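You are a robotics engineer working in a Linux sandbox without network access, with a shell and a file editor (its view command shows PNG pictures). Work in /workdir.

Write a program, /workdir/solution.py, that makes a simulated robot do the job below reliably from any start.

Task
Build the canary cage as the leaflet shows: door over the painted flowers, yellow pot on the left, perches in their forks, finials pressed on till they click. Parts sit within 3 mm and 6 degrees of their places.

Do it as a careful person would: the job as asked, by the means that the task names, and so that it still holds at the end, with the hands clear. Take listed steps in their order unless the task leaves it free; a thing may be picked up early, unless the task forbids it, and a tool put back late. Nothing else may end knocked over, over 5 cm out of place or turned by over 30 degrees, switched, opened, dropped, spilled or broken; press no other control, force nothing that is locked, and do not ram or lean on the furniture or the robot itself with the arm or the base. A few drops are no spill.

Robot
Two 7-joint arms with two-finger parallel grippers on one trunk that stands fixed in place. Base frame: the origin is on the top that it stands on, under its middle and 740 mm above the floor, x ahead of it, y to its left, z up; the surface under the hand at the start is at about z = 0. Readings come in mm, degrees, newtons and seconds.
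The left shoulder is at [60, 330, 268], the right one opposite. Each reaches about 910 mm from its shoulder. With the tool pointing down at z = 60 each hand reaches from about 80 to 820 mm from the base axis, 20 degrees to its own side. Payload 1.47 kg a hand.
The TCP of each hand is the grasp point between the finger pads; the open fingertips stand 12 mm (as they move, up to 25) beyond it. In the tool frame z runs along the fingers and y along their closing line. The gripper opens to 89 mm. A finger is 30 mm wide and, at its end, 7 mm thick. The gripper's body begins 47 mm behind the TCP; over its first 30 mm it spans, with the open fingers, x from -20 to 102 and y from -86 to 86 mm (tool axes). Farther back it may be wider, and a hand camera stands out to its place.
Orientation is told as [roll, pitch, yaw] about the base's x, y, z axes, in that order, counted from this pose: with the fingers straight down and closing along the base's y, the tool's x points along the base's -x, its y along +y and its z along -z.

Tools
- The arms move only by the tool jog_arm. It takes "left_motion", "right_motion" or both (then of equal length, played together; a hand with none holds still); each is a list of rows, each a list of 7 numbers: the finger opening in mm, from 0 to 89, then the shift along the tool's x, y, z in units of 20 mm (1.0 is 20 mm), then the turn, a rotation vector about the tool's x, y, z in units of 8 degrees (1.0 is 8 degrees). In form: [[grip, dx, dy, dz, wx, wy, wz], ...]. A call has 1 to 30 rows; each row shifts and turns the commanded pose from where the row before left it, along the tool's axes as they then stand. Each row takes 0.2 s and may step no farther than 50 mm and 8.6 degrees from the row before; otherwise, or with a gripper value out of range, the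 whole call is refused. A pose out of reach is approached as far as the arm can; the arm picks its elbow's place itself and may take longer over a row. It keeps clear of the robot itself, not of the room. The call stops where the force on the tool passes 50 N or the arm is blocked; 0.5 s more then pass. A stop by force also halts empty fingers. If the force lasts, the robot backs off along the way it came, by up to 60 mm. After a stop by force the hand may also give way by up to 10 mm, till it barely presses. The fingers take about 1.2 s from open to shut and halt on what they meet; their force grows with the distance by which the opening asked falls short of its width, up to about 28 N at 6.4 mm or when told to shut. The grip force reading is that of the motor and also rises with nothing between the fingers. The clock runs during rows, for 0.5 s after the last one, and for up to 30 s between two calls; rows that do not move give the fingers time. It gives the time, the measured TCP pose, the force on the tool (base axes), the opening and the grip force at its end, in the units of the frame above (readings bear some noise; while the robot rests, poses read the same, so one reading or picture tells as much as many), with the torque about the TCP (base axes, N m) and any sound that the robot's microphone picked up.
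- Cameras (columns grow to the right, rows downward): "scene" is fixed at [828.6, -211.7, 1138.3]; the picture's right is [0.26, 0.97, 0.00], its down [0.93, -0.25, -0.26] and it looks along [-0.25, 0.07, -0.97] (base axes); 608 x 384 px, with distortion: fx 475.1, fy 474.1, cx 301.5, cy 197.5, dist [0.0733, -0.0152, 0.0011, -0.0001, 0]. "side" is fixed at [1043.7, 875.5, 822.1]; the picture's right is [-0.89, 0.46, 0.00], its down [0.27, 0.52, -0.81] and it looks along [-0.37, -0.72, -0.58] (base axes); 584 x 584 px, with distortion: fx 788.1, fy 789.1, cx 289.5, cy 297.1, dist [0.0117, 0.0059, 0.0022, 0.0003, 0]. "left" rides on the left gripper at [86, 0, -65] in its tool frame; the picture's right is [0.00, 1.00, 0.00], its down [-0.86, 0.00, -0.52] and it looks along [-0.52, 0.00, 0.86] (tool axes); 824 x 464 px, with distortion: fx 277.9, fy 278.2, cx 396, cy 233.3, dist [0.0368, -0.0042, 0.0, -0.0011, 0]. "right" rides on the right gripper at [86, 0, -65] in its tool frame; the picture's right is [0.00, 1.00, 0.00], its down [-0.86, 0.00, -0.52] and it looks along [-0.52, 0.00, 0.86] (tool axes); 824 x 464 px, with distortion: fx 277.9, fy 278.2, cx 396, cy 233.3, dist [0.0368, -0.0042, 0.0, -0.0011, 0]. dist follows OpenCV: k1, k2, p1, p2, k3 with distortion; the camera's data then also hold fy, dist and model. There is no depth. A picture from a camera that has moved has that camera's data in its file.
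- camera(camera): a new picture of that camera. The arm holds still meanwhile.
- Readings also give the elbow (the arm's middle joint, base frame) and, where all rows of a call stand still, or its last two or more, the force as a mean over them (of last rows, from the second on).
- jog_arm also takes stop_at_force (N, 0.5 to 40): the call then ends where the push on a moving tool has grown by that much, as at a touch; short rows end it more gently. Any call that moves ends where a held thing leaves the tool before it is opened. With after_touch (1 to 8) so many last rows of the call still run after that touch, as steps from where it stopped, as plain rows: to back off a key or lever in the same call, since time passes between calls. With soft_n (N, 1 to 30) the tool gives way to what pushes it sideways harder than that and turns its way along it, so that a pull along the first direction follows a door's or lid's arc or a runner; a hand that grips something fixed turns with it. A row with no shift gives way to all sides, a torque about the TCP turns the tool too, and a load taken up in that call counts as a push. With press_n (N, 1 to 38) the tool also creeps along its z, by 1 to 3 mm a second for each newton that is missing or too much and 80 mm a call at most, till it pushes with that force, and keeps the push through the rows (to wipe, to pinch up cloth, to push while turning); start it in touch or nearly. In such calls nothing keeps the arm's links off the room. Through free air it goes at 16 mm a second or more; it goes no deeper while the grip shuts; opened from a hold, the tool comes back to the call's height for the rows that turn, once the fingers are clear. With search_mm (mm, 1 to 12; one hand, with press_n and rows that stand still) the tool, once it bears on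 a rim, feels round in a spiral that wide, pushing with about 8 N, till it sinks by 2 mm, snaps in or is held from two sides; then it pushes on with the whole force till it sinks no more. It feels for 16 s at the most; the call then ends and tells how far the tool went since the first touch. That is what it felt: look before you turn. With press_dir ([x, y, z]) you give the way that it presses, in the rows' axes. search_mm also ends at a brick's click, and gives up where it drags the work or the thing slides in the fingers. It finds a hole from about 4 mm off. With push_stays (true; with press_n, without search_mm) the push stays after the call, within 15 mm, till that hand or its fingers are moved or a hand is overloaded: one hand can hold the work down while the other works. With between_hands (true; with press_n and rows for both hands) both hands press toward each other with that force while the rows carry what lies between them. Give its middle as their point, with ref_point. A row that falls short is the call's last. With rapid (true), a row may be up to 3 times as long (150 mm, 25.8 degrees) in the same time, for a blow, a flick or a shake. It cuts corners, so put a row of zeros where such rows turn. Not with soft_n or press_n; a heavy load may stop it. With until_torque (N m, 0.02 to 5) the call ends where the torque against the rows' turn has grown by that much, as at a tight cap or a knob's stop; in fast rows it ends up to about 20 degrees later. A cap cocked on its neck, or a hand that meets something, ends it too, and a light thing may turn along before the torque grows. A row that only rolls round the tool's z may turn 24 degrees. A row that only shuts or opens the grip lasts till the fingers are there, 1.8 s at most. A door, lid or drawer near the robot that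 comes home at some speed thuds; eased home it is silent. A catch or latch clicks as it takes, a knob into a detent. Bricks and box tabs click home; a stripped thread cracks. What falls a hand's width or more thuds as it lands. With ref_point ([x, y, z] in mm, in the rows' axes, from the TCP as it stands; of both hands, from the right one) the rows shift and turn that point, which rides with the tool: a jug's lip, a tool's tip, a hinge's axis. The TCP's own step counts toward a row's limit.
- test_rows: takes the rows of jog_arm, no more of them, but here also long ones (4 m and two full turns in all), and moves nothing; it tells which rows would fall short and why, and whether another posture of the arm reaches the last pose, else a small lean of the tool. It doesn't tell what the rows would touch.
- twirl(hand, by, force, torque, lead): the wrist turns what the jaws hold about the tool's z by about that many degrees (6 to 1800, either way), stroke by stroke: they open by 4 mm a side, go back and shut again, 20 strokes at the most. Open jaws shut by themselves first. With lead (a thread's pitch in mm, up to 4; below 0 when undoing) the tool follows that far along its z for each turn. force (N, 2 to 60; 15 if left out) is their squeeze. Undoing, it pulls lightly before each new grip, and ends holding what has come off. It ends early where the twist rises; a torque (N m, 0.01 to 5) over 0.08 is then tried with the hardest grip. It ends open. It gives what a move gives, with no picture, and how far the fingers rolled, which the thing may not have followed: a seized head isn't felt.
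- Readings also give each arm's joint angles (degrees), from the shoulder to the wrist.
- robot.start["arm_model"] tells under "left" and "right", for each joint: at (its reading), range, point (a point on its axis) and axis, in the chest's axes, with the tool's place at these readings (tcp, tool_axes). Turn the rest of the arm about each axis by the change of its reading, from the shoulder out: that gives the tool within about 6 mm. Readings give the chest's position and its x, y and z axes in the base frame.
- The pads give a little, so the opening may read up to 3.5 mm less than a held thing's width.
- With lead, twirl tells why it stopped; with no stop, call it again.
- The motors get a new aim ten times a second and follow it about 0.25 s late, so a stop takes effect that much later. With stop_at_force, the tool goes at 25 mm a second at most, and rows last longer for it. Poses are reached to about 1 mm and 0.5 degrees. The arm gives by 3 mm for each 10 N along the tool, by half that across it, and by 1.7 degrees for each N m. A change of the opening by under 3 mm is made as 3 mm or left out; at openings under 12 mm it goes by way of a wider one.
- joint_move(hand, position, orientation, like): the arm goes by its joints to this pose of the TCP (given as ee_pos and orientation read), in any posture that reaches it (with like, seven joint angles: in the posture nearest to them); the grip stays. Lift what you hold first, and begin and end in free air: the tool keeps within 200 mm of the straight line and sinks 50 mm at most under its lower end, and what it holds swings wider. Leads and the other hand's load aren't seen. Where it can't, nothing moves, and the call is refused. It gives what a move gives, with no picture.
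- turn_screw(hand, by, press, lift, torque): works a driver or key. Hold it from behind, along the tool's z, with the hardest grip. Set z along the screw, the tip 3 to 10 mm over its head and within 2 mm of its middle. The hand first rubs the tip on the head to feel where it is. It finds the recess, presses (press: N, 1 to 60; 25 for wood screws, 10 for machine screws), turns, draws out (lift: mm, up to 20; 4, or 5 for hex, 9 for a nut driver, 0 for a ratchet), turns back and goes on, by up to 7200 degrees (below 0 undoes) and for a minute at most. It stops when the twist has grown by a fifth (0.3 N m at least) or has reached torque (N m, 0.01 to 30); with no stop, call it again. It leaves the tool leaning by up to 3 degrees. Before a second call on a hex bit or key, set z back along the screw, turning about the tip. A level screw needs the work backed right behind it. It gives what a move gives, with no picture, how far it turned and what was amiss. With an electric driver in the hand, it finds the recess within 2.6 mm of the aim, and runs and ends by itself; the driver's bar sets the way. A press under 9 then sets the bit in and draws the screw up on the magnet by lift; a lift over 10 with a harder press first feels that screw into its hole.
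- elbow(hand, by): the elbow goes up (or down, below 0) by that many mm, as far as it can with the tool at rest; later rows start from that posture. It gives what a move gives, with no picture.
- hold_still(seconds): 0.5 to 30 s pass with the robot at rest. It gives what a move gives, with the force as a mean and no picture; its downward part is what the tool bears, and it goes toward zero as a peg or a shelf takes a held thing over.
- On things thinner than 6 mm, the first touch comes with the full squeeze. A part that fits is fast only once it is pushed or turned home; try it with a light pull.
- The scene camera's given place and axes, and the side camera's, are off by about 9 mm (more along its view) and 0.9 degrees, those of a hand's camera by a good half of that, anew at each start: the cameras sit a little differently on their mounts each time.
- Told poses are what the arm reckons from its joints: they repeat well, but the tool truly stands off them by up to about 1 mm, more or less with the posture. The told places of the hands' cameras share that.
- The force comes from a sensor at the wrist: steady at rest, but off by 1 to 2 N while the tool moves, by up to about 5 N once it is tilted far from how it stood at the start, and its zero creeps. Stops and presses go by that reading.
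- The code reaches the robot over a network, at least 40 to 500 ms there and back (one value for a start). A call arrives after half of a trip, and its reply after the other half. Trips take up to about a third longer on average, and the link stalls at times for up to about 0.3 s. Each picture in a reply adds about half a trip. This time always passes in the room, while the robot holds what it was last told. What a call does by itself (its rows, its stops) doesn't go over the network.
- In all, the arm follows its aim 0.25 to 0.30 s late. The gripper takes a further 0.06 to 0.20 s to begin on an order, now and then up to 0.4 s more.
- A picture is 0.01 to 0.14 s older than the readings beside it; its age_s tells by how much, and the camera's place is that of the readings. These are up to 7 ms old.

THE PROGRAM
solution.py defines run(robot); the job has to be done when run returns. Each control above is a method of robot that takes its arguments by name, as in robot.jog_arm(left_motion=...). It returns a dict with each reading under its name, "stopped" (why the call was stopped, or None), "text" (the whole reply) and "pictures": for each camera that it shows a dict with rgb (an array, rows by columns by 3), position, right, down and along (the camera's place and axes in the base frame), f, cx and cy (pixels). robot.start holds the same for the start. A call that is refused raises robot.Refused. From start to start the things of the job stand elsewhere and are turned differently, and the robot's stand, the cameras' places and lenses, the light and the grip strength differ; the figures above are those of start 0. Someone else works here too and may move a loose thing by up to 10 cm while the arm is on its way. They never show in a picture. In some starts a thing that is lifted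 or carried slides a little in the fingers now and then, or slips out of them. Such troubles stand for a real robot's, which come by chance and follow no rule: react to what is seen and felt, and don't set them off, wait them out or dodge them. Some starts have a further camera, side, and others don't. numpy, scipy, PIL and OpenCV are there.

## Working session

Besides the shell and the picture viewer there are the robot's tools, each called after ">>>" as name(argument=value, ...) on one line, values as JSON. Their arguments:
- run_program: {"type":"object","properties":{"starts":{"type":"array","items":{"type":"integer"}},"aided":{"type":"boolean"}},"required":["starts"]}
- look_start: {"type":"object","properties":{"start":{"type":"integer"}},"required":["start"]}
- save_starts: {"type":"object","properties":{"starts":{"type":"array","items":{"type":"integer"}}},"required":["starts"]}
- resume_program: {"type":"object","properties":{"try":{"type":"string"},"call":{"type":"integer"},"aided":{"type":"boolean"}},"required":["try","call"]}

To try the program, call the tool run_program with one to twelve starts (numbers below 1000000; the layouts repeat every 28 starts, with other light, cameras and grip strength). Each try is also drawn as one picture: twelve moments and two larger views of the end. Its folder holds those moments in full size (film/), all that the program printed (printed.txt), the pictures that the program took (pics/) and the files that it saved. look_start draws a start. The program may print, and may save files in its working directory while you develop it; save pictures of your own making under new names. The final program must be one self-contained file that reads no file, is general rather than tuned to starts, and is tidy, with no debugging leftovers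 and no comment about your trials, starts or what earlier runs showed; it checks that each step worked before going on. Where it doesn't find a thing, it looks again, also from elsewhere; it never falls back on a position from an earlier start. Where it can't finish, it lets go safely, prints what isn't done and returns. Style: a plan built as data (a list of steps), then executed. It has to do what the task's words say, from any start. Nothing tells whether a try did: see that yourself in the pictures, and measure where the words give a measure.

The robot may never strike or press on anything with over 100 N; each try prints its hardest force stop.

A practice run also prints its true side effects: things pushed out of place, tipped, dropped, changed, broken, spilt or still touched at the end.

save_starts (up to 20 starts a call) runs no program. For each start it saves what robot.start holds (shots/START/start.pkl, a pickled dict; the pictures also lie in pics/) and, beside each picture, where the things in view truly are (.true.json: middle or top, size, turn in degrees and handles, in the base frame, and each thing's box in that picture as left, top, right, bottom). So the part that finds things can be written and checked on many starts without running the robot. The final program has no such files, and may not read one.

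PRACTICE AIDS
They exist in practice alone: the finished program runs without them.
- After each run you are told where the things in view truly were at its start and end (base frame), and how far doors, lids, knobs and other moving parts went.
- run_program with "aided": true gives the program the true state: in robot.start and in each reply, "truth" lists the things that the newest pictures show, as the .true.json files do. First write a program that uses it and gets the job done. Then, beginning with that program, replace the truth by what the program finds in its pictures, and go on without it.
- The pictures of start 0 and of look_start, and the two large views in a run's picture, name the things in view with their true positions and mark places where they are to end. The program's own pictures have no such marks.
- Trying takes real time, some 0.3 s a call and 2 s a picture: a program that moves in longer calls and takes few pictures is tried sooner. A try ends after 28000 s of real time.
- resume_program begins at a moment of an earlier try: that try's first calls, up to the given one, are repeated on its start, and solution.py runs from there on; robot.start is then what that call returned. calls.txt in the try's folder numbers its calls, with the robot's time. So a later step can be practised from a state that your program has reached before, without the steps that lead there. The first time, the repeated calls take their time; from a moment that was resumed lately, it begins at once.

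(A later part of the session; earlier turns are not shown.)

```bash
cd /workdir && cat src/c_arm.py src/d_plan.py
```

```text
# ---------------------------------------------------------------------------------------- arms

UPPER_ARM, FOREARM, HAND = (52.5, 0, 293), (-77.5, 0, 342.5), (-76, 0, 246.8)
JOINT_LOW = np.array([-150, -70, -1, 43, -150, 14, -166])
JOINT_HIGH = np.array([150, 100, 1, 162, 150, 150, 166])
SAG = 30.0          # how far a carried part may slide down in the fingers unseen
HOP = np.array([40, 30, 30, 40, 60, 40, 100])      # longest step of each joint in one free move
# Spheres that cover the upper arm and the forearm, each in the frame of its link.
UPPER_SPHERES = np.array([(10, 0, 90, 68), (25, 0, 140, 70), (42, 0, 190, 62), (52, 0, 293, 72)])
FOREARM_SPHERES = np.array([(-40, 0, 70, 66), (-77, 0, 150, 55), (-77, 0, 250, 55), (-77, 0, 342, 68)])


class Kinematics:
    """One arm with its third joint at zero, which keeps the elbow up."""

    def __init__(self, shoulder):
        self.shoulder = np.array(shoulder, float)

    def links(self, q):
        """Poses of upper arm, forearm and tool."""
        upper = shift(*self.shoulder) @ turn(Z, q[..., 0]) @ turn(Y, q[..., 1]) @ turn(Z, q[..., 2])
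        fore = upper @ shift(*UPPER_ARM) @ turn(Y, q[..., 3])
        wrist = fore @ shift(*FOREARM) @ turn(Z, q[..., 4]) @ turn(Y, q[..., 5])
        return upper, fore, wrist @ shift(*HAND) @ turn(Z, q[..., 6] + 180)

    def tool(self, q):
        return self.links(q)[2]

    def joints(self, tools, slack=0.0):
        """Joint angles for tool poses, and whether each is well within reach."""
        one, two = norm(UPPER_ARM), norm(FOREARM)
        lean_one, lean_two = (np.arctan2(link[X], link[Z]) for link in (UPPER_ARM, FOREARM))
        axis = tools[..., :3, Z]
        flange = tools[..., :3, 3] - HAND[Z] * axis - self.shoulder
        forearm = unit(flange * (1, 1, 0))
        for _ in range(14):
            wrist = flange + HAND[X] * unit(forearm - axis * np.sum(forearm * axis, -1)[..., None])
            bend = np.arccos(np.clip((norm(wrist) ** 2 - one ** 2 - two ** 2) / (2 * one * two), -1, 1))
            swing = np.arctan2(wrist[..., Y], wrist[..., X])
            pitch = (np.arctan2(norm(wrist[..., :2]), wrist[..., Z]) - lean_one
                     - np.arctan2(two * np.sin(bend), one + two * np.cos(bend)))
            elbow = bend + lean_one - lean_two
            out = np.sin(pitch + elbow)
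            forearm = 0.2 * forearm + 0.8 * np.stack(
                [out * np.cos(swing), out * np.sin(swing), np.cos(pitch + elbow)], -1)
        fore = turn(Z, np.degrees(swing)) @ turn(Y, np.degrees(pitch + elbow))
        m = np.swapaxes(fore, -1, -2) @ tools @ turn(Z, 180)
        q = np.degrees(np.stack([
            swing, pitch, 0 * swing, elbow, np.arctan2(m[..., 1, 2], m[..., 0, 2]),
            np.arccos(np.clip(m[..., 2, 2], -1, 1)), np.arctan2(m[..., 2, 1], -m[..., 2, 0])], -1))
        reached = norm(self.tool(q)[..., :3, 3] - tools[..., :3, 3]) < 0.5
        return q, reached & np.all((q >= JOINT_LOW - slack) & (q <= JOINT_HIGH + slack), -1)

    def cover(self, q, hand_spheres):
        """Centres and radii of the spheres that cover the arm with its hand."""
        sets = UPPER_SPHERES, FOREARM_SPHERES, hand_spheres
        points = np.concatenate([apply(link, s[:, :3]) for link, s in zip(self.links(q), sets)], -2)
        return points, np.broadcast_to(np.concatenate([s[:, 3] for s in sets]), points.shape[:-1])

    def clearance(self, q, hand_spheres, solids):
        """Smallest gap between the solids and the arm with its hand, for each row of q."""
        points, radii = self.cover(q, hand_spheres)
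        gaps = points[..., Z] - radii
        for solid in solids:
            reach = np.abs(solid.pose[:3, :3]) @ solid.half + 30
            near = np.all(np.abs(points - solid.pose[:3, 3]) < reach + radii[..., None], -1)
            gaps[near] = np.minimum(gaps[near], distance_to([solid], points[near]) - radii[near])
        return gaps.min(-1)

    @staticmethod
    def strain(q):
        """A cost for postures that are stretched, twisted or near a singular wrist."""
        return ((np.maximum(66 - q[..., 3], 0) / 18) ** 2 + (np.maximum(35 - q[..., 5], 0) / 15) ** 2
                + (np.maximum(np.abs(q[..., 6]) - 130, 0) / 45) ** 2 + (q[..., 6] / 400) ** 2)

    def strain_at(self, tools):
        """The strain at each of some tool poses; it is infinite out of reach."""
        q, reached = self.joints(tools, slack=3)
        return np.where(reached, self.strain(q), np.inf)

    def climb(self, q, height):
        """Joint angles that lift the tool to a height, drawing it in where reach runs out."""
        tool, path = self.tool(q), [q]
        inward = unit((self.shoulder - tool[:3, 3]) * (1, 1, 0))
        while tool[Z, 3] < height - 1:
            draws = np.arange(0, 80, 6.0)[:, None] * inward + (0, 0, min(30, height - tool[Z, 3]))
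            options = shift(*draws.T) @ tool
            angles, reached = self.joints(options)
            reached &= np.abs(angles - path[-1]).max(1) < 45
            if not reached.any():
                break
            tool = options[reached.argmax()]
            path.append(angles[reached.argmax()])
        return path

    def fill(self, waypoints):
        """The way through some joint angles, in steps that fit into one row of motion."""
        path = [waypoints[0]]
        for a, b in zip(waypoints, waypoints[1:]):
            tools = self.tool(np.linspace(a, b, 13))
            travel = norm(np.diff(tools[:, :3, 3], axis=0)).max() * 12
            spin = max(norm(as_six(step)[3:]) for step in inv(tools[:-1]) @ tools[1:]) * 12
            count = int(np.ceil(max(travel / 32, spin / 7, np.abs(b - a).max() / 10)))
            path += list(np.linspace(a, b, count + 1)[1:])

    def route(self, start, goal, spheres, solids, sag=0.0, margin=14.0):
        """A clear way between two postures, as postures going up, across and down; or None."""
        def clear(waypoints, gap, hand=spheres):
            path = self.fill(waypoints)
            dense = np.vstack([path, (path[1:] + path[:-1]) / 2])
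            return self.clearance(dense, hand, solids).min() >= gap

        sagging = np.vstack([spheres, spheres + (*(-sag * self.tool(start)[Z, :3]), 0)]) if sag else spheres
        tight = np.minimum(self.clearance(np.array([start, goal]), spheres, solids) - 2, margin)
        lowest = min(self.tool(start)[Z, 3], self.tool(goal)[Z, 3])
        for height in np.arange(lowest, 520, 40):
            up, down = self.climb(start, height), self.climb(goal, height)[::-1]
            if not (clear(up, min(tight[0], 4)) and clear(down, min(tight[1], 4))):
                continue
            drawn_in = (up[-1] + down[0]) / 2
            drawn_in[[1, 3, 4, 5]] = -10, 85, 0, 105
            for across in ([up[-1], down[0]], [up[-1], drawn_in, down[0]]):
                if clear(across, margin, sagging):
                    return up, across, down
        return None


def between(start, goal, step, spin):
    """Poses along the straight way from start to goal, both included."""
    change = as_six(inv(start) @ goal)
    count = max(1, int(np.ceil(max(norm(change[:3]) / step, norm(change[3:]) / spin))))
    return np.array([start @ nudge(change * i / count) for i in range(count + 1)])


class Link:
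    """Makes the calls to the robot and keeps its newest readings."""

    def __init__(self, robot):
        self.robot, self.reading = robot, robot.start
        self.clicked = False        # whether something was heard to click home

    def call(self, control, **arguments):
        try:
            self.reading = getattr(self.robot, control)(**arguments)
        except self.robot.Refused as refusal:
            raise NoWay(f'the robot refused {control}: {refusal}') from None
        self.clicked |= bool(re.search('heard:.*(snap|click)', self.reading['text']))
        return self.reading

    def picture(self, camera):
        return self.robot.camera(camera=camera)['pictures'][camera]


class Arm(Kinematics):
    """One arm of the robot, with its gripper and its camera."""

    def __init__(self, link, side):
        start = link.robot.start
        super().__init__(np.add(start['arm_model'][side]['point'][0], start['chest position']))
        self.link, self.side = link, side
        self.aim, self.opening = self.pose, 89.0        # as last asked for
        self.correction = np.zeros(CAST.stop)       # of its camera
        self.load, self.held = None, 0.0    # the part in its fingers, and their opening on it
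        self.gripped = None                 # the pose in which the fingers took it
        sign = np.sign(self.shoulder[Y])
        self.mirror = np.array([-sign, 1, -sign, 1, -sign, 1, -sign])
        self.parking = from_above(320, 460 * sign, 430, 30 * sign)

    def read(self, name):
        return np.array(self.link.reading[f'{self.side}_{name}'], float)

    @property
    def pose(self):
        pose = shift(*self.read('ee_pos'))
        pose[:3, :3] = Rotation.from_euler('xyz', self.read('orientation'), degrees=True).as_matrix()
        return pose @ DOWN

    @property
    def pads(self):
        """The frame in which a held part may slide: between the pads, with its z as steep as can be."""
        pose = self.pose @ shift(z=16)
        return pose @ turn(Y, np.degrees(np.arctan2(-pose[Z, X], -pose[Z, Z])))

    @property
    def posture(self):
        return self.joints(self.pose)[0]

    @property
    def width(self):
        return float(self.read('grip_width'))

    @property
    def holding(self):
        return self.width > (2 * self.opening + self.held) / 3

    @property
    def spheres(self):
        if self.load is None:
            return gripper_spheres(self.width)
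        return loaded_spheres(self.load.model, self.load.local, self.width)

    def solids(self):
        """The arm as an obstacle for the other one."""
        return [Solid(shift(*centre), np.full(3, 0.9 * radius), True)
                for centre, radius in zip(*self.cover(self.posture, gripper_spheres(self.width)))]

    def look(self):
        self.link.call('hold_still', seconds=0.5)
        return View(self.link.picture(self.side), self.correction, self.pose, self.width)

    def move(self, control, aim, **arguments):
        """Makes a call that moves the arm to a pose; tells whether it was stopped on the way."""
        stopped = self.link.call(control, **arguments)['stopped']
        astray = norm((self.pose - aim)[:3, 3]) > 6
        self.aim = self.pose if stopped or astray or 'press_n' in arguments else aim
        if self.load is not None and not self.holding:
            raise Slipped(f'it slipped out of the {self.side} hand')
        if stopped and not {'stop_at_force', 'press_n'} & set(arguments):
            raise Trouble(f'the {self.side} arm was stopped: {stopped}')
        return bool(stopped)

    def follow(self, poses, **options):
        """Moves through poses, one row of motion for each; tells whether a touch ended that."""
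        for first in range(0, len(poses), 30):
            way = np.array([self.aim, *poses[first:first + 30]])
            rows = [[self.opening, *(as_six(step) / (20, 20, 20, 8, 8, 8)).tolist()]
                    for step in inv(way[:-1]) @ way[1:]]
            if self.move('jog_arm', way[-1], **{f'{self.side}_motion': rows}, **options):
                return True
        return False

    def glide(self, goal, step=25.0, guard=None):
        """Goes straight to a pose.  With a guard (N), a touch ends the move and True is returned."""
        poses = between(self.aim, goal, step, 5.0)[1:]
        if not self.joints(poses, slack=7)[1].all():
            raise NoWay(f'the {self.side} arm does not reach that far')
        return self.follow(poses, **({'stop_at_force': guard} if guard else {}))

    def carry(self, pose, step=25.0, guard=None):
        """Like glide, but to a pose of the part in the fingers."""
        return self.glide(pose @ inv(self.load.local), step, guard)

    def rise(self, height):
        self.follow(self.tool(self.fill(self.climb(self.posture, height))[1:]))

    def above(self, tool, rise):
        """The pose over another from which the hand comes down to that."""
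        posture, reached = self.joints(tool, slack=3)
        return self.tool(self.climb(posture, tool[Z, 3] + rise)[-1]) if reached else tool

    def grip(self, opening):
        opening = float(np.clip(opening, 0, 89))
        if opening != self.opening:
            self.opening = opening
            self.follow([self.aim] * 3)

    def swing(self, posture):
        """Goes to a posture by the joints, through free air."""
        pose = self.tool(posture)
        angles = Rotation.from_matrix((pose @ DOWN)[:3, :3]).as_euler('xyz', degrees=True)
        self.move('joint_move', pose, hand=self.side, position=pose[:3, 3].tolist(),
                  orientation=angles.tolist(), like=(posture * self.mirror).tolist())

    def travel(self, goal, solids):
        """Goes to a pose by a clear way."""
        posture, reached = self.joints(goal, slack=3)
        ways = (self.route(self.posture, posture, self.spheres, solids, sag)
                for sag in ((0,) if self.load is None else (SAG, 0)))
        way = reached and next(filter(None, ways), None)
        if not way:
            raise NoWay(f'the {self.side} arm has no clear way')
        up, across, down = way
        self.follow(self.tool(self.fill(up)[1:]))
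        for a, b in zip(across, across[1:]):
            hops = int(np.ceil(np.max(np.abs(b - a) / HOP)))
            for hop in np.linspace(a, b, hops + 1)[1:]:
                self.swing(hop)
        self.follow(self.tool(self.fill(down)[1:]))


# ------------------------------------------------------------------------------------ planning

BACK_OFF = 55.0         # how far the open hand stands off a grasp before and after it
LEG_COST = 3.0
MEETING_PLACE = 420, 0, 400     # where one hand passes a part to the other
REST_SPOTS = ((-132, -118), (135, 20), (135, -110), (130, 110))     # bare places of the kit board


@dataclass
class Seat:
    """A place for a part, and how the part goes in: straight down."""
    holder: Part
    local: np.ndarray
    depth: float                # it is home when it has sunk this far below the rim
    hover: float                # where it is measured, above home
    short: float = 0.0          # the fingers may have to let go this far above home
    asides: tuple = ((0, 0),)   # the hand stands off by one of these, in its x and y, to see it
    grooved: bool = False
    final: bool = True

    @property
    def pose(self):
        return self.holder.pose @ self.local

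    @property
    def entered(self):
        """The height above home under which the part has surely passed the rim."""
        return self.depth - min(5, (self.depth - self.short) / 2)


@dataclass
class Leg:
    """One carry: an arm takes the part, seen as lying at `source`, and puts it on a seat."""
    arm: object
    grasp: Grasp
    source: np.ndarray
    seat: Seat
    goal: np.ndarray
    cost: float     # of this carry and of those that have to follow it
    relay: object = None    # the leg of the other arm, if that takes the part over at `goal`


def stances(arm, model, pose, grasps, rise, solids):
    """How well an arm can hold a part at a pose, having come or going up by `rise`.

    Gives a cost for each grasp and each of the part's symmetries; it is infinite where the
    arm does not reach or the hand does not fit.
    """
    tools = pose @ model.symmetry @ np.array([g.tool for g in grasps])[:, None]
    cost = (angle_between(tools[..., :3, Z], np.array([0, 0, -1.0])) / 40) ** 2
    cost[cost > np.array([[2.4 if g.steady or model.round else 4.8] for g in grasps])] = np.inf
    postures = []
    for poses in (shift(z=rise) @ tools, tools, tools @ shift(z=-BACK_OFF)):
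        alive = np.isfinite(cost)
        q = np.zeros(cost.shape + (7,))
        q[alive], reached = arm.joints(poses[alive])
        cost[alive] += np.where(reached, arm.strain(q[alive]) / 2, np.inf)
        postures.append(q)
    lifted, at, backed = postures
    cost[np.maximum(np.abs(lifted - at), np.abs(backed - at)).max(-1) > 60] = np.inf
    openings = np.array([g.opening for g in grasps])[:, None]
    for opening in np.unique(openings):
        for q, tightness in ((at, 1.0), ((at + backed) / 2, 0.3), (backed, 0), (lifted, 0)):
            alive = np.isfinite(cost) & (openings == opening)
            gap = arm.clearance(q[alive], gripper_spheres(opening), solids)
            cost[alive] += np.where(gap > 0, tightness * np.exp(-np.maximum(gap, 0) / 2), np.inf)
    return cost


def loaded_spheres(model, in_hand, width):
    """The spheres of a hand that holds a part."""
    load = np.c_[apply(in_hand, model.spheres[:, :3]), model.spheres[:, 3]]
    return np.vstack([gripper_spheres(width), load])


def rest_seats(model, board, spot):
    """Ways to set a part down on the way, so that it can be taken anew."""
    yaws = range(0, 360, 45)
    if model is POST:
        rests = [turn(Z, yaw) for yaw in yaws]
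    elif model.round:
        lying = [rest for rest in model.rests if rest[Z, Z] < 0.5 and rest[Z, Z] > -0.5]
        rests = [rest for rest in model.rests if rest[Z, Z] > 0.5]
        rests += [turn(Z, yaw) @ rest for rest in lying for yaw in yaws]
    else:
        rests = []
    return [Seat(board, shift(*spot, MAT_TOP) @ rest, 0, 30, 3.5 * (model is FINIAL), final=False)
            for rest in rests]


def plan_leg(arms, part, seat, board, solids):
    """The first carry of the cheapest chain of up to three that brings a part to its seat, or None."""
    model, grasps = part.model, part.model.grasps
    own = np.array([g.cost for g in grasps])

    def table(pose, rise):
        return np.array([stances(arm, model, pose, grasps, rise, solids) for arm in arms])

    def putting(stop):
        costs = table(shift(z=stop.short) @ stop.pose, stop.hover - stop.short)
        if stop.final:
            costs[:, [not g.steady for g in grasps]] = np.inf
        return costs

    def carry(take, put):
        return take.min(2) + put.min(2) + own + LEG_COST

    def feasible(choices):
        """The cheapest of (cost of the rest, seat, table) that has a clear way through the air."""
        totals = np.array([carry(here, put) + rest for rest, _, put in choices])
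        for index in np.argsort(totals, axis=None)[:12]:
            c, a, g = np.unravel_index(index, totals.shape)
            if np.isfinite(totals[c, a, g]):
                _, stop, put = choices[c]
                leg = Leg(arms[a], grasps[g], part.pose @ model.symmetry[here[a, g].argmin()],
                          stop, stop.pose @ model.symmetry[put[a, g].argmin()], totals[c, a, g])
                ends = np.array([shift(z=model.lift) @ leg.source, shift(z=stop.hover) @ leg.goal])
                start, end = leg.arm.joints(ends @ leg.grasp.tool)[0]
                spheres = loaded_spheres(model, inv(leg.grasp.tool), leg.grasp.width)
                if leg.arm.route(start, end, spheres, solids) is not None:
                    return leg
        return None

    here, home = table(part.pose, model.lift), putting(seat)
    direct = feasible([(0.0, seat, home)])
    if (direct and direct.cost < 2 * LEG_COST + 2) or np.isinf(here).all() or np.isinf(home).all():
        return direct
    for spot in REST_SPOTS:
        stops = [stop for stop in rest_seats(model, board, spot) if is_free(model, stop.pose, solids)]
        puts = [putting(stop) for stop in stops]
        takes = [table(stop.pose, model.lift) for stop in stops]
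        last = [carry(take, home).min() for take in takes]
        rest = [min(least, min(carry(take, put).min() + more for put, more in zip(puts, last)))
                for take, least in zip(takes, last)]
        leg = stops and feasible(list(zip(rest, stops, puts)))
        if leg:
            return direct if direct and direct.cost < leg.cost else leg
    return direct or (None if model.round else plan_relay(arms, part, seat, here[..., 0] + own, home, solids))


def meeting(arms, model, grasps, solids):
    """The best pose in mid air in which two arms can both hold a part, with its cost."""
    tools = np.array([grasp.tool for grasp in grasps])
    one, two = tools[:, :3, Z]
    frame = shift(*tools[:, :3, 3].mean(0))
    frame[:3, Y], frame[:3, Z] = unit(two - one) * np.sign(arms[0].shoulder[Y]), -unit(one + two)
    frame[:3, X] = np.cross(frame[:3, Y], frame[:3, Z])
    yaw, pitch, roll = grid((-30, 0, 30), (-30, 0), (-20, 0, 20)).T
    poses = shift(*MEETING_PLACE) @ turn(Z, yaw) @ turn(Y, pitch) @ turn(X, roll) @ inv(frame)
    costs = sum(arm.strain_at(poses @ tool @ shift(z=back))
                for arm, tool in zip(arms, tools) for back in (0, -BACK_OFF)) / 2
    costs[[distance_to(solids, apply(pose, model.spheres[:, :3])).min() < 30 for pose in poses]] = np.inf
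    return poses[costs.argmin()], costs.min()


def plan_relay(arms, part, seat, taking, home, solids):
    """Legs that pass a fallen part from hand to hand, once or twice, till it is held rightly; or None."""
    model, grasps = part.model, part.model.grasps
    own, tools = np.array([g.cost for g in grasps]), np.array([g.tool for g in grasps])
    hands = [gripper_spheres(g.opening) for g in grasps]
    hands = [(apply(tool, hand[:, :3]), hand[:, 3]) for tool, hand in zip(tools, hands)]

    @cache
    def passing(a, g, h):
        """The pose and the cost at which arm a with grasp g hands the part to grasp h."""
        (these, radii), (those, others) = hands[g], hands[h]
        gap = (norm(these[:, None] - those) - radii[:, None] - others).min()
        if gap < 12 or grasps[h].opening < grasps[h].width + 7 or not 40 < angle_between(*tools[[g, h], :3, Z]) < 140:
            return None, np.inf
        pose, cost = meeting((arms[a], arms[1 - a]), model, (grasps[g], grasps[h]), solids)
        return pose, cost + 20 / gap + own[h] + LEG_COST

    def cheapest(costs, count):
        return [g for g in np.argsort(costs)[:count] if np.isfinite(costs[g])]

    chains = [(taking[a, g] + LEG_COST, a, [g], [part.pose]) for a in (0, 1) for g in cheapest(taking[a], 10)]
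    for _ in range(2):
        longer = []
        for cost, a, held, poses in chains:
            for h in cheapest(own + np.minimum(home[1 - a].min(1), 3), 60):
                pose, more = passing(a, held[-1], h)
                if np.isfinite(more):
                    longer.append((cost + more, 1 - a, held + [h], poses + [pose]))
        chains = sorted(longer, key=lambda chain: chain[0])[:12]
        cost, a, held, poses = min(longer, key=lambda chain: chain[0] + home[chain[1], chain[2][-1]].min(),
                                   default=(np.inf, 0, [0], []))
        if np.isfinite(cost + home[a, held[-1]].min()):
            leg, goal = None, seat.pose @ model.symmetry[home[a, held[-1]].argmin()]
            for g, source in zip(held[::-1], poses[::-1]):
                leg, goal, a = Leg(arms[a], grasps[g], source, seat, goal, cost, leg), source, 1 - a
            return leg
    return None


def plan_pushes(arms, pose, solids):
    """Arms and tool poses that put the shut fingertips on top of a finial; the best come first."""
    pushes = [pinch(from_above(0, 0, 29, 0, tilt), 0, 0, (tilt / 15) ** 2) for tilt in range(-30, 31, 10)]
    options = []
    for arm in arms:
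        tools = pose @ FINIAL.symmetry @ np.array([push.tool for push in pushes])[:, None]
        costs = stances(arm, FINIAL, pose, pushes, 30, solids) + [[push.cost] for push in pushes]
        costs += norm(arm.joints(tools)[0] - arm.posture) / 100
        options += [(cost, arm, tool) for cost, tool in zip(costs.ravel(), tools.reshape(-1, 4, 4))
                    if np.isfinite(cost)]
    return [option[1:] for option in sorted(options, key=lambda option: option[0])]


def is_free(model, pose, solids):
    """Whether a part could stand at a pose with room round it."""
    points = apply(pose, model.spheres[:, :3])
    points[:, Z] = np.maximum(points[:, Z], MAT_TOP + 9)
    beside = [s for s in solids if s.pose[Z, 3] + s.half[Z] > MAT_TOP + 2]
    return np.all(distance_to(beside, points) > model.spheres[:, 3] + 6)


def viewpoints(arm, points, distances, solids, screens, gap, normal=None):
    """Tool poses from which the hand's camera looks at the points, with its rays and their costs.

    It is to look from above, or else along the normal of a face.
    """
    sight = np.array([-np.sin(np.radians(22)), 0, np.cos(np.radians(22))])
    pitches = (-15, 0, 20, 35) if normal is None else (-50, -35, -20, 0)
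    rows = grid(range(0, 360, 20), pitches, (-20, 0, 20), distances)
    yaw, pitch, roll, distance = rows.T
    back = -EYE[:3, 3] - distance[:, None] * sight
    tools = from_above(*points.mean(0), yaw, pitch) @ turn(X, roll) @ shift(*back.T)
    q, reached = arm.joints(tools)
    reached[reached] = arm.clearance(q[reached], arm.spheres, solids) > gap
    tools, q, rows = tools[reached], q[reached], rows[reached]
    rays = tools[:, :3, :3] @ sight
    hidden = [hidden_by(screens, points, (tool @ EYE)[:3, 3]).mean() for tool in tools]
    aslant = np.degrees(np.arccos(np.abs(rays[:, Z] if normal is None else rays @ normal).clip(0, 1)))
    cost = (arm.strain(q) + 8 * np.array(hidden) + 3 * (rows[:, 3] / distances[0] - 1)
            + (rows[:, 2] / 30) ** 2 + (rows[:, 1] / 45) ** 2 + norm(q - arm.posture) / 200
            + (aslant / (35 if normal is None else 22)) ** 2)
    return tools, rays, cost
```

```bash
cd /workdir && cat src/f_work.py
```

```text
# ------------------------------------------------------------------------------------ building

GRAZE = 3.0             # N, at which a part is taken to have met a rim
BUMP = 4.5              # N, at which a part is taken to have run into something
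TOUCH = 6.0             # N, at which other guarded moves end
SLIDES = (1, 1, 1, 1, 1, 1), (2, 1, 6, 1, 5, 1), (8, 1, 10, 2, 25, 2)      # multiples of a part's play
PRESSES = 24.0, 38.0, 38.0, 38.0        # N, tried in turn on a finial
# Places at which an opening is felt for, round the one at which it was seen.
FEELERS = 1.4 * np.array([(0, 0), (0, 1), (0, -1), (1, 0), (-1, 0), (1, 1), (1, -1), (-1, 1),
                          (-1, -1), (0, 2), (0, -2), (2, 0), (-2, 0)])


class Builder(Room):
    """Takes the parts and fits them into the cage."""

    def measure_cage(self, views):
        """Measures the base again; tells whether it may still be where it was."""
        found = self.measure(self.base, views, (3, 3, 0.7, 0.2, 0.2, 1), [self.base.pose])
        if found.count > 40 and found.support > SEEN:
            self.base.pose = found.pose
        return found.count <= 40 or found.support > SEEN

    def measure_load(self, arm, view):
        """Measures how the part sits in the fingers: as they took it, unless it has clearly slid."""
        part, before = arm.load, arm.pose @ arm.gripped
        best, *others = [
            fit([view], part.model, before, self.screens(part), np.multiply(part.model.play, slide), arm.pads)
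            for slide in SLIDES[:1 if part.model.sheet else None]]
        slid = False
        for found in others:
            needed = max(best.support + 0.05 + 3 / (best.count + 1), SEEN + 0.03)
            if found.support > needed and found.count > 0.8 * best.count:
                best, slid = found, True
        if best.support > SEEN - part.model.faint - 0.08 and best.count > 20:
            part.pose = nearest_twin(part.model, best.pose, before)
            arm.gripped = part.local if slid else arm.gripped

    def look_across(self, arm, watcher, by_cage):
        """Lets the free hand look at the face of a held panel, which tells how far that has slid.

        With `by_cage`, the cage in the same picture makes up for how the two arms disagree.
        """
        part, pads = arm.load, arm.pads
        points = apply(part.pose, part.model.marks[0][2])
        for view in self.tour(watcher, points, (270, 330, 400), 3, [part], 20.0, 35.0, part.pose[:3, Y]):
            seen = np.eye(4)
            if by_cage:
                cage = self.measure(self.base, [view], (2, 2, 1.5, 0.3, 0.3, 0.5), [self.base.pose])
                seen = cage.pose @ inv(self.base.pose) if cage.support > SEEN and cage.count > 150 else seen
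            found = max((fit([view], part.model, seen @ part.pose, self.screens(part),
                             (slide, 1, slide, 0.6, slide, 0.6), seen @ pads) for slide in (2, 7, 14)),
                        key=lambda found: found.support)
            if found.support > SEEN + 0.05 and found.count > 60:
                slide = as_six(inv(seen @ pads) @ found.pose @ inv(part.pose) @ pads) * (1, 0, 1, 0, 1, 0)
                part.pose = pads @ nudge(slide) @ inv(pads) @ part.pose
                arm.gripped = part.local
                return

    def look_again(self, arm, part, hold):
        """Measures a part that the open hand is near; gives the tool's pose for gripping it."""
        sway = 200 / part.model.size
        if part.holder is self.board:
            spread, frame = IN_RACK, part.pose
        else:
            spread, frame = (3, 3, 3, sway, sway, sway) if self.waiting else (3, 3, 0.7, 0.5, 0.5, sway), None
        found = fit([arm.look()], part.model, part.pose, self.screens(part), spread, frame)
        if found.support < SEEN - part.model.faint:
            raise Trouble(f'the {part.name} is not where it was')
        part.pose = nearest_twin(part.model, found.pose, part.pose)
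        return part.pose @ hold

    def seize(self, part, leg):
        """Grips a part, looking at it again from close by and with the fingers round it."""
        arm, grasp = leg.arm, leg.grasp
        hold = inv(part.pose) @ leg.source @ grasp.tool
        arm.grip(min(grasp.opening, arm.opening))
        self.move(arm, part.pose @ hold @ shift(z=-BACK_OFF))
        arm.grip(grasp.opening)
        tool = self.look_again(arm, part, hold)
        arm.glide(tool @ shift(z=-BACK_OFF))
        try:
            if not grasp.steady:
                arm.glide(tool @ shift(z=-22), 5, TOUCH)
                tool = self.look_again(arm, part, hold)
                arm.glide(tool @ shift(z=-22))
            if arm.glide(tool @ shift(z=-9), 5, TOUCH) or arm.glide(tool, 2, TOUCH):
                if norm((tool - arm.pose)[:3, 3]) > 3:
                    raise Trouble(f'the fingers met something on the way to the {part.name}')
                arm.glide(arm.pose @ shift(z=-2))
            off = inv(arm.pose) @ self.look_again(arm, part, hold)
            if norm(off[:3, 3]) > 5:
                raise Trouble(f'the {part.name} has moved')
            arm.grip(grasp.width - 8)
            if abs(arm.width - grasp.width) > min(3, grasp.width / 2):
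                raise Trouble(f'the fingers did not get hold of the {part.name}')
        except Trouble:
            arm.grip(grasp.opening)
            arm.glide(tool @ shift(z=-BACK_OFF))
            raise
        leg.source = arm.pose @ shift(off[X, 3], 0, off[Z, 3]) @ inv(grasp.tool)
        part.put(leg.source, arm)
        arm.load, arm.held, arm.gripped = part, arm.width, part.local

    def take(self, part, leg):
        """Grips a part and lifts it; a panel that leans on something is first tipped clear of that."""
        self.seize(part, leg)
        normal = part.pose[:3, Y] * np.sign(part.pose[Z, Y])
        if part.model.sheet and 0.12 < normal[Z] < 0.9:
            skin = apply(part.pose, part.model.skin)
            foot, axis = shift(*skin[skin[:, Z].argmin()]), unit(np.cross((0, 0, 1), normal))
            with suppress(NoWay):
                leg.arm.carry(shift(z=3) @ foot @ nudge(np.r_[0, 0, 0, 6 * axis]) @ inv(foot) @ part.pose, 3, TOUCH)
        leg.arm.glide(shift(z=part.model.lift) @ leg.arm.aim, 8)

    def hand_over(self, part, leg):
        """Holds a part out in mid air, where the other hand takes it with a better grasp."""
        giver = leg.arm
        self.move(giver, leg.goal @ inv(part.local))
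        with self.held_out(giver) as taker:
            for _ in range(3):
                if part.model.sheet:
                    self.look_across(giver, taker, False)
                else:
                    self.measure_load(giver, giver.look())
                leg.relay.source = part.pose
                with suppress(Trouble):
                    self.seize(part, leg.relay)
                if taker.load is part or not giver.holding:
                    break
            if taker.load is not part:
                raise Trouble(f'the {taker.side} hand could not take the {part.name} over')
            self.waiting, giver.load, leg.relay.source = taker, None, None
            giver.grip(leg.grasp.opening)
            giver.glide(giver.aim @ shift(z=-BACK_OFF), 8)

    def let_go(self, arm, opening):
        """Opens the fingers and draws them back."""
        arm.load.put(arm.load.pose)
        arm.load = None
        arm.grip(opening)
        with suppress(NoWay):
            arm.glide(arm.aim @ shift(z=-BACK_OFF), 12)

    def aim(self, arm, seat, goal):
        """Brings the part over its seat, by pictures that show both; False if that went amiss."""
        part = arm.load

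        def over():
            return shift(z=seat.hover) @ nearest_twin(part.model, seat.pose, goal)

        def seen():
            view = arm.look()
            self.measure_load(arm, view)
            return not seat.final or self.measure_cage([view])

        asides = shift(*np.dot(seat.asides, unit((goal @ inv(part.local))[:3, :2].T * (1, 1, 0))).T)
        strains = arm.strain_at(asides @ over() @ inv(part.local)) + np.arange(len(asides)) / 2
        aside = asides[strains.argmin()] if np.isfinite(strains).any() else np.eye(4)
        self.move(arm, arm.above(aside @ over() @ inv(part.local), SAG))
        if part.model.sheet:
            if not seen():
                return False
            with self.held_out(arm) as watcher:
                self.look_across(arm, watcher, seat.final)
        for _ in range(3):
            if arm.carry(aside @ over(), 5, BUMP):
                arm.rise(arm.pose[Z, 3] + 20)
                seen()
                return False
            if not seen():
                return False
            if displacement(part.model, aside @ over(), part.pose) < 4:
                break
        return not arm.carry(over(), 5, BUMP)

    def enter(self, arm, seat, goal):
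        """Feels for the opening of a seat; gives the goal that the part went toward, or None."""
        for offset in FEELERS @ levelled(goal)[:3, :2].T:
            home = shift(*offset) @ goal
            if arm.carry(shift(z=seat.depth + 4) @ home, 5, TOUCH):
                break
            arm.carry(shift(z=max(seat.depth - 10, seat.short - 2)) @ home, 1.2, GRAZE)
            if height_over(arm.load, goal) < seat.entered:
                return home
        return None

    def thread(self, arm, seat, goal):
        """Starts a panel in its grooves; gives the goal that it then goes toward, or None.

        It goes in aslant, one corner after the other.  Each corner keeps well clear of the bottom
        of its groove; the post that already holds the first one has play enough for that.
        """
        length = 2 * arm.load.model.solids[0].half[X]

        def held(frame, along, first, second):
            """The panel's pose for an offset along it and the y and z of its corners."""
            (y, z), (yaw, pitch) = np.add(first, second) / 2, np.degrees(np.subtract(first, second) / length)
            slant = shift(along, y, seat.depth + z) @ turn(Z, yaw) @ turn(Y, -pitch)
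            return frame @ slant @ inv(frame) @ goal

        def goes_in(above, below):
            if arm.carry(above, 4, TOUCH):
                return False
            free = arm.read('contact_force')[Z]
            return not arm.carry(below, 1.0, GRAZE) and arm.read('contact_force')[Z] < free + GRAZE / 2

        frame = min(goal @ HALF_TURN, key=lambda frame: arm.strain_at(
            held(frame, 0, (0, 4), (0, 16)) @ inv(arm.load.local)))
        feelers = FEELERS[FEELERS[:, X] >= 0]
        for back, y in feelers:
            start = -1.7 - back
            if goes_in(held(frame, start, (y, 4), (y, 16)), held(frame, start, (y, -6), (y, 6))):
                break
        else:
            return None
        for ahead, side in feelers + (start + 3.4, y):
            if goes_in(held(frame, ahead, (y, -6), (side, 4)), held(frame, ahead, (y, -6), (side, -6))):
                home = held(frame, (start + ahead) / 2, (y, -seat.depth), (side, -seat.depth))
                arm.carry(shift(z=seat.depth - 8) @ home)
                return home
        return None

    def lower(self, arm, seat):
        """Lowers the part onto its seat; tells whether it went in."""
        part = arm.load
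        home = goal = nearest_twin(part.model, seat.pose, part.pose)
        self.link.clicked = False
        if seat.depth:
            home = (self.thread if seat.grooved else self.enter)(arm, seat, goal)
            if home is None:
                return False
        if height_over(part, goal) > seat.short + 9:
            arm.carry(shift(z=seat.short + 6) @ home, 4, 2 * TOUCH)
        if height_over(part, goal) > seat.short + 1:
            arm.carry(shift(z=seat.short - 2) @ home, 1.5, TOUCH)
        if seat.depth and not seat.grooved:
            self.measure_load(arm, arm.look())
        return not seat.depth or height_over(part, goal) < min(seat.short + 5, seat.entered)

    def press(self, seat):
        """Presses a finial home with the shut fingertips, till it clicks."""
        finial = min(self.fitted('finial'), key=lambda part: norm((part.pose - seat.pose)[:3, 3]))
        forces = list(PRESSES)
        for arm, tool in plan_pushes(self.arms, seat.pose, self.obstacles(finial))[:8]:
            arm.grip(0)
            try:
                self.move(arm, shift(z=20) @ tool)
            except NoWay:
                continue
            arm.glide(shift(z=-5) @ tool, 2, TOUCH)
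            # Under load the arm gives outward as well as upward, so it has to push a little inward.
            way = unit(0.3 * unit((arm.shoulder - tool[:3, 3]) * (1, 1, 0)) - (0, 0, 1))
            arm.follow([arm.aim] * 12, press_n=forces.pop(0), press_dir=(way @ tool[:3, :3]).tolist())
            arm.glide(shift(*-45 * way) @ arm.aim, 8)
            if self.link.clicked:
                return
            if not forces:
                break
        raise Trouble('a finial does not click')

    def put(self, part, leg):
        """Carries the part to its seat, fits it there and lets go."""
        arm, seat = leg.arm, leg.seat
        for _ in range(4):
            if not self.aim(arm, seat, nearest_twin(part.model, seat.pose, leg.goal)):
                self.find_again(self.base)
                continue
            above = arm.aim
            if self.lower(arm, seat):
                part.pose = nearest_twin(part.model, seat.pose, part.pose)
                return self.let_go(arm, leg.grasp.opening)
            arm.glide(above, 8)
        raise Trouble(f'the {part.name} does not go in')

    def sits_right(self, part, seat, views):
        """Whether the pictures show a part at its place in the cage; if so, it rides on the base."""
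        self.measure_cage(views)
        goal = nearest_twin(part.model, seat.pose, part.pose)
        found = fit(views, part.model, goal, self.screens(part), (2, 2, 1.5, 2, 2, 2))
        middles = apply(np.array([goal, found.pose]), part.model.middle[None])[:, 0]
        right = (found.support > SEEN - part.model.faint and norm(middles[0] - middles[1]) < 2.5
                 and norm(as_six(inv(goal) @ nearest_twin(part.model, found.pose, goal))[3:]) < 4)
        part.put(goal if right else part.pose, self.base if right else None)
        return right

    def verify(self, part, seat):
        """Looks at a part's place from two sides."""
        middle = apply(seat.pose, part.model.middle[None])
        reach = max(170, 1.1 * part.model.size) * np.array([1, 1.3, 1.6])
        views = list(self.tour(self.nearest_arm(middle[0]), middle, reach, 2, [part]))
        return bool(views) and self.sits_right(part, seat, views)

    def set_down(self, arm):
        """Lowers what a hand holds onto a bare place, and lets go."""
        part = arm.load
        with suppress(Slipped):
            for spot in apply(self.board.pose, np.c_[REST_SPOTS, np.zeros(len(REST_SPOTS))]):
                with suppress(NoWay):
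                    self.move(arm, shift(*(spot - part.middle)[:2], 2 * BASE_TOP - part.bottom) @ arm.pose)
                    break
            arm.glide(shift(z=-part.bottom) @ arm.aim, 4, GRAZE)
        self.let_go(arm, arm.held + 14)

    def recover(self, part, leg):
        """Gets the hand free after a mishap: a part that it still holds goes back where it was."""
        arm = leg.arm
        if arm.load is not None and arm.holding and leg.source is not None:
            back = Seat(self.board, inv(self.board.pose) @ leg.source,
                        part.model.lift - 16, part.model.lift + 5, final=False)
            with suppress(Trouble):
                self.put(part, Leg(arm, leg.grasp, part.pose, back, leg.source, 0.0))
        if arm.load is not None:
            if arm.holding:
                self.set_down(arm)
            else:
                self.let_go(arm, leg.grasp.opening)
            part.lose()
            arm.rise(300)

    def stand_down(self):
        """Sets down whatever a hand holds, and takes the hands away."""
        for arm in self.arms:
            with suppress(Trouble):
                if arm.load is not None:
                    self.set_down(arm)
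            with suppress(Trouble):
                self.park(arm)

    def fitted(self, kind):
        return [part for name, part in self.parts.items()
                if name.startswith(kind) and part.holder is self.base]

    def spare(self, kind):
        return [part for name, part in self.parts.items()
                if name.startswith(kind) and part.holder is not self.base]

    def effort(self, part, seat, solids=None):
        solids = self.obstacles(part) if solids is None else solids
        leg = part.known and plan_leg(self.arms, part, seat, self.board, solids)
        return leg.cost if leg else np.inf

    def choose(self, kind, seat):
        """Of the parts of a kind that are still to be fitted, the one that is easiest to bring."""
        spare = self.spare(kind)
        if len(spare) == 1:
            return spare[0]
        return min(spare, key=lambda part: (self.effort(part, seat), part.known))

    def way_for_base(self, panels):
        """The short slide of the base, if any, after which the panels are easiest to fit."""
        base, start = self.base, self.base.pose
        tall = self.fence + self.parts['leaflet'].solids()

        def effort(way):
            base.pose = shift(*way) @ start
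            efforts = [min(self.effort(part, seat, tall) for part in self.spare(kind)) for kind, seat in panels]
            base.pose = start
            return max(efforts) + norm(way) / 50

        if effort(np.zeros(3)) < 2 * LEG_COST:
            return np.zeros(3)
        inward = unit((self.nearest_arm(base.middle).shoulder - base.middle) * (1, 1, 0))
        ways = [length * turn(Z, angle)[:3, :3] @ inward for length, angle in grid((25, 42), (0, -30, 30))]
        others, skin = self.obstacles(base), apply(start, base.model.skin)
        return min([np.zeros(3)] + [way for way in ways if distance_to(others, skin + way).min() > 8], key=effort)

    def draw_base_near(self, panels):
        """Slides the base a little toward the robot if the hands can't reach over its far side."""
        base, arm, way = self.base, self.nearest_arm(self.base.middle), self.way_for_base(panels)
        goal, grasps = shift(*way) @ base.pose, base.model.grasps
        for _ in range(3):
            way = (goal - base.pose)[:3, 3] * (1, 1, 0)
            if norm(way) < 8:
                return
            costs = stances(arm, base.model, base.pose, grasps, 0, self.obstacles(base))[:, 0]
            costs -= [3 * unit(way) @ unit(base.pose[:3, :3] @ grasp.tool[:3, 3]) for grasp in grasps]
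            grasp = grasps[costs.argmin()]
            with suppress(Trouble):
                self.take(base, Leg(arm, grasp, base.pose, None, goal, 0.0))
                arm.glide(shift(*way) @ arm.aim, 3, 4 * TOUCH)
            if arm.load is base:
                self.let_go(arm, grasp.opening)
            self.find_again(base)

    def fit_part(self, kind, seat):
        """Brings one part to its seat, setting it down on the way where it needs another grasp."""
        part, guesses, trouble = self.choose(kind, seat), [], None
        for _ in range(10):
            leg = None
            try:
                if part.holder is not self.board or guesses:
                    self.locate(part, guesses)
                    if displacement(part.model, seat.pose, part.pose) < 6 and self.verify(part, seat):
                        return
                guesses = [part.pose, seat.pose]
                leg = plan_leg(self.arms, part, seat, self.board, self.obstacles(part))
                if leg is None:
                    part, guesses = self.choose(kind, seat), []
                    raise Trouble(f'no grasp brings the {kind} to its place')
                self.take(part, leg)
                while leg.relay:
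                    self.hand_over(part, leg)
                    leg = leg.relay
                self.put(part, leg)
                if leg.seat.final and (self.sits_right(part, seat, [leg.arm.look()])
                                       or self.verify(part, seat)):
                    return
            except Lost:
                raise
            except Trouble as error:
                trouble = error
                if leg is not None:
                    self.recover(part, leg)
                if leg is not None and part.holder is self.board:
                    self.find_again(self.board)
        raise trouble or Trouble(f'the {kind} does not sit right')


def height_over(part, goal):
    """How far the part is above its goal, where that is most."""
    points = part.model.spheres[:, :3]
    return (apply(nearest_twin(part.model, part.pose, goal), points) - apply(goal, points))[:, Z].max()


def displacement(model, pose, other):
    """How far the farthest point of a part is moved from one pose to the other."""
    points = model.spheres[:, :3]
    return norm(apply(pose, points) - apply(nearest_twin(model, other, pose), points)).max()


# ------------------------------------------------------------------------------------- the job

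def make_plan(builder):
    """The job as a list of steps: what each brings about, its action and the action's arguments."""
    def seat(*details):
        return Seat(builder.base, *details)

    def fit_step(kind, place):
        return f'{kind} fitted', builder.fit_part, (kind, place)

    def finial_steps(socket):
        place = seat(shift(*socket, ROOF_TOP + 1.5), 10.5, 25, 5)
        return [('finial put on', builder.fit_part, ('finial', place)),
                ('finial pressed home', builder.press, (place,))]

    panels = [(kind, seat(flat(x, y, BASE_TOP, yaw), 141, 168, 0, ((-30, 0), (0, 25), (0, -25)), True))
              for kind, x, y, yaw in (('back panel', 0, 70, 180), ('end panel', -105, 0, 90),
                                      ('end panel', 105, 0, 90), ('door panel', 0, -70, 0))]
    return [
        ('arms out of the view', builder.raise_arms, ()),
        ('base and kit found', builder.find_big_things, ()),
        ('cameras calibrated', builder.calibrate_cameras, ()),
        ('front of the base found', builder.find_front, ()),
        ('kit board surveyed', builder.survey, (builder.board, ['yellow pot', 'blue pot'])),
        ('mat surveyed', builder.survey, (builder.mat, ['roof', 'tray', *FINIALS])),
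        ('base within reach', builder.draw_base_near, (panels,)),
        fit_step('tray', seat(shift(z=24), 10, 25, 6.5)),
        fit_step('yellow pot', seat(shift(-55, 0, TRAY_FLOOR), 9, 24)),
        fit_step('blue pot', seat(shift(55, 0, TRAY_FLOOR), 9, 24)),
        *[fit_step('post', seat(flat(*SOCKETS[i], 10, 90 * i), 24, 38)) for i in range(4)],
        *[fit_step(*panel) for panel in panels],
        *[fit_step('perch', seat(flat(x, 0, 109, 90) @ turn(Y, -90), 8, 88)) for x in (-44, 44)],
        fit_step('roof', seat(shift(z=POST_TOP), 19, 34, 0, ((0, 70), (0, -70)))),
        ('finials found', builder.survey, (builder.mat, FINIALS)),
        *[step for socket in SOCKETS for step in finial_steps(socket)],
        ('hands clear', builder.park, builder.arms),
    ]


def run(robot):
    builder = Builder(robot)
    plan = make_plan(builder)
    for index, (_, action, arguments) in enumerate(plan):
        try:
            action(*arguments)
        except Trouble as trouble:
            builder.stand_down()
            print(f'Stopped: {trouble}.  Not done:', ', '.join(step[0] for step in plan[index:]))
            return
    print('The cage is built.')
```

```bash
cd /workdir && ls runs | tail -40; ls runs/028*/ | head -30; cat dev/pn.py; cat dev/rp.py; ls dev
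```

```text
023_start7
024_start0
024_start2
024_start24
024_start25
024_start26
024_start4
025_start1
025_start10
025_start15
025_start18
025_start19
025_start21
025_start22
025_start27
025_start5
025_start9
026_start11
026_start13
026_start14
026_start16
026_start17
026_start20
026_start23
026_start27
026_start6
026_start8
027_start27
028_start29
028_start31
028_start32
028_start37
028_start38
028_start43
028_start46
028_start47
028_start49
028_start50
028_start55
028_start61
runs/028_start29/:
calls.txt
film
film.png
fits.pkl
log.txt
ov
pics
printed.txt
solution.py
st

runs/028_start31/:
calls.txt
film
film.png
fits.pkl
log.txt
ov
pics
press.txt
printed.txt
solution.py
st

runs/028_start32/:
calls.txt
film
film.png
fits.pkl
# helpers: views by call number from a run (tool pose etc. from logs is not needed: camera data is in json)
exec(open('/workdir/dev/t31.py').read().split("if __name__")[0])
def pics(run):
    fs=[f for f in sorted(glob.glob(f'runs/{run}/pics/*.png'),key=lambda f:int(os.path.basename(f).split('_')[0])) if '/000_' not in f]
    calls=[l for l in open(f'runs/{run}/calls.txt') if 'camera' in l]
    return {int(re.match(r'\s*(\d+)',l)[1]):f for l,f in zip(calls,fs)}
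def vw(b,run,n):
    f=pics(run)[n];p=json.load(open(f[:-3]+'json'));p['rgb']=cv2.imread(f)[...,::-1].copy();p['n']=n
    side=f.split('_')[-1][:-4]
    if side=='scene': return View(p,b.scene_correction)
    a=b.arms[side=='right'];v=View(p,a.correction);return View(p,a.correction,v.told@inv(EYE),float(os.environ.get('OP',30)))
import glob,os,json,pickle,re,sys
os.chdir('/workdir')
exec(''.join(open(f).read() for f in sorted(glob.glob('/workdir/src/*.py'))))
np.set_printoptions(precision=2,suppress=True,linewidth=200)
pad=lambda c:np.r_[c,0,0][:11]
def MODELS():
    return {'leaflet': leaflet_model(), 'base': base_model(), 'board': board_model(),'mat': mat_model(), 'roof': roof_model(), 'tray': tray_model(),'yellow pot': pot_model('yellow'), 'blue pot': pot_model('blue'),'post':POST,'back panel':LONG_PANEL,'end':END_PANEL,'perch':PERCH,'finial':FINIAL}
M=MODELS()
def picture(run,k):
    f=[f for f in sorted(glob.glob(f'runs/{run}/pics/*.png'),key=lambda f:int(os.path.basename(f).split('_')[0])) if '/000_' not in f][k-1];p=json.load(open(f[:-3]+'json'));p['rgb']=cv2.imread(f)[...,::-1].copy();return p
def centre(model,pose):
    P = np.vstack([apply(s.pose, grid(*[(-h, h) for h in s.half])) for s in model.solids]); return apply(pose, ((P.min(0) + P.max(0)) / 2)[None])[0]
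def recs(pat):
    for d in sorted(glob.glob(f'runs/{pat}')):
        run=d[5:];L=[l for l in open(d+'/log.txt') if l.startswith('  fit ')];f=open(d+'/fits.pkl','rb')
        for l in L:
            r=pickle.load(f);r['run']=run;r['line']=l;m=re.search(r'T\[(.*?)\]',l)
            r['true']=centre(M[r['name']],r['out'])+np.array(m[1].split(),float) if m and r['name'] in M else None
            r['n']=r['views'][-1][0] if r['views'] else 0
            yield r
def rviews(r): return [View(picture(r['run'],k),pad(c),t,o) for n,k,c,t,o in r['views']]
def rsolids(r): return [Solid(*s) for s in r['solids']]
def refit(r,model=None,views=None,**k):
    a=dict(pose=r['pose'],solids=rsolids(r),spread=r['spread'],frame=r['frame'],riders=[(M[n],l) for n,l in r['riders']]);a.update(k)
    return fit(views or rviews(r),model or M[r['name']],**a)
def draw(v,items,solids=(),z=2,crop=True):
    im=cv2.resize(v.picture['rgb'][...,::-1],None,fx=z,fy=z,interpolation=cv2.INTER_CUBIC);us=[]
    for m,p in items:
        E=Edges(v,m,p,list(solids)).scan(4);o,w=E.match(.6);us+=list(E.pixels)
        for u,ww in zip(E.pixels,w): cv2.circle(im,tuple(int(round(((a+.5)*z-.5)*8)) for a in u),8,(255,0,255) if ww>.4 else (0,255,255),-1,cv2.LINE_AA,3)
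    if us and crop:
        lo=np.maximum(np.min(us,0)*z-70,0).astype(int);hi=(np.max(us,0)*z+70).astype(int);im=im[lo[1]:hi[1],lo[0]:hi[0]]
    return im
def show(ims,H=400,cols=3):
    ims=[cv2.resize(i,None,fx=min(H/i.shape[0],1500/cols/i.shape[1]),fy=min(H/i.shape[0],1500/cols/i.shape[1]),interpolation=cv2.INTER_AREA) for i in ims]
    ims=[np.pad(i[:H],((0,max(0,H-i.shape[0])),(0,3),(0,0))) for i in ims]
    rows=[np.hstack(ims[k:k+cols]) for k in range(0,len(ims),cols)];W=max(r.shape[1] for r in rows)
    cv2.imwrite('/workdir/v/a.png',np.vstack([np.pad(r,((0,0),(0,W-r.shape[1]),(0,0))) for r in rows]))
cal9.pkl
cases.py
e4.pkl
e4l.pkl
e_survey.py
ed.py
lg.sh
lib0.py
lib1.py
ln.py
meas.py
mont.py
ov.py
pn.py
rp.py
stat.py
t1.py
t10.py
t11.py
t12.py
t13.py
t14.py
t15.py
t16.py
t17.py
t18.py
t19.py
t2.py
t20.py
t21.py
t22.py
t23.py
t24.py
t25.py
t26.py
t27.py
t28.py
t3.py
t30.py
t31.py
t32.py
t4.py
t40.py
t5.py
t50.py
t51.py
t52.py
t53.py
t54.py
t55.py
t56.py
t57.py
t6.py
t7.py
t8.py
t9.py
truth.py
vis.py
world.py
x1.py
z_log.py
```

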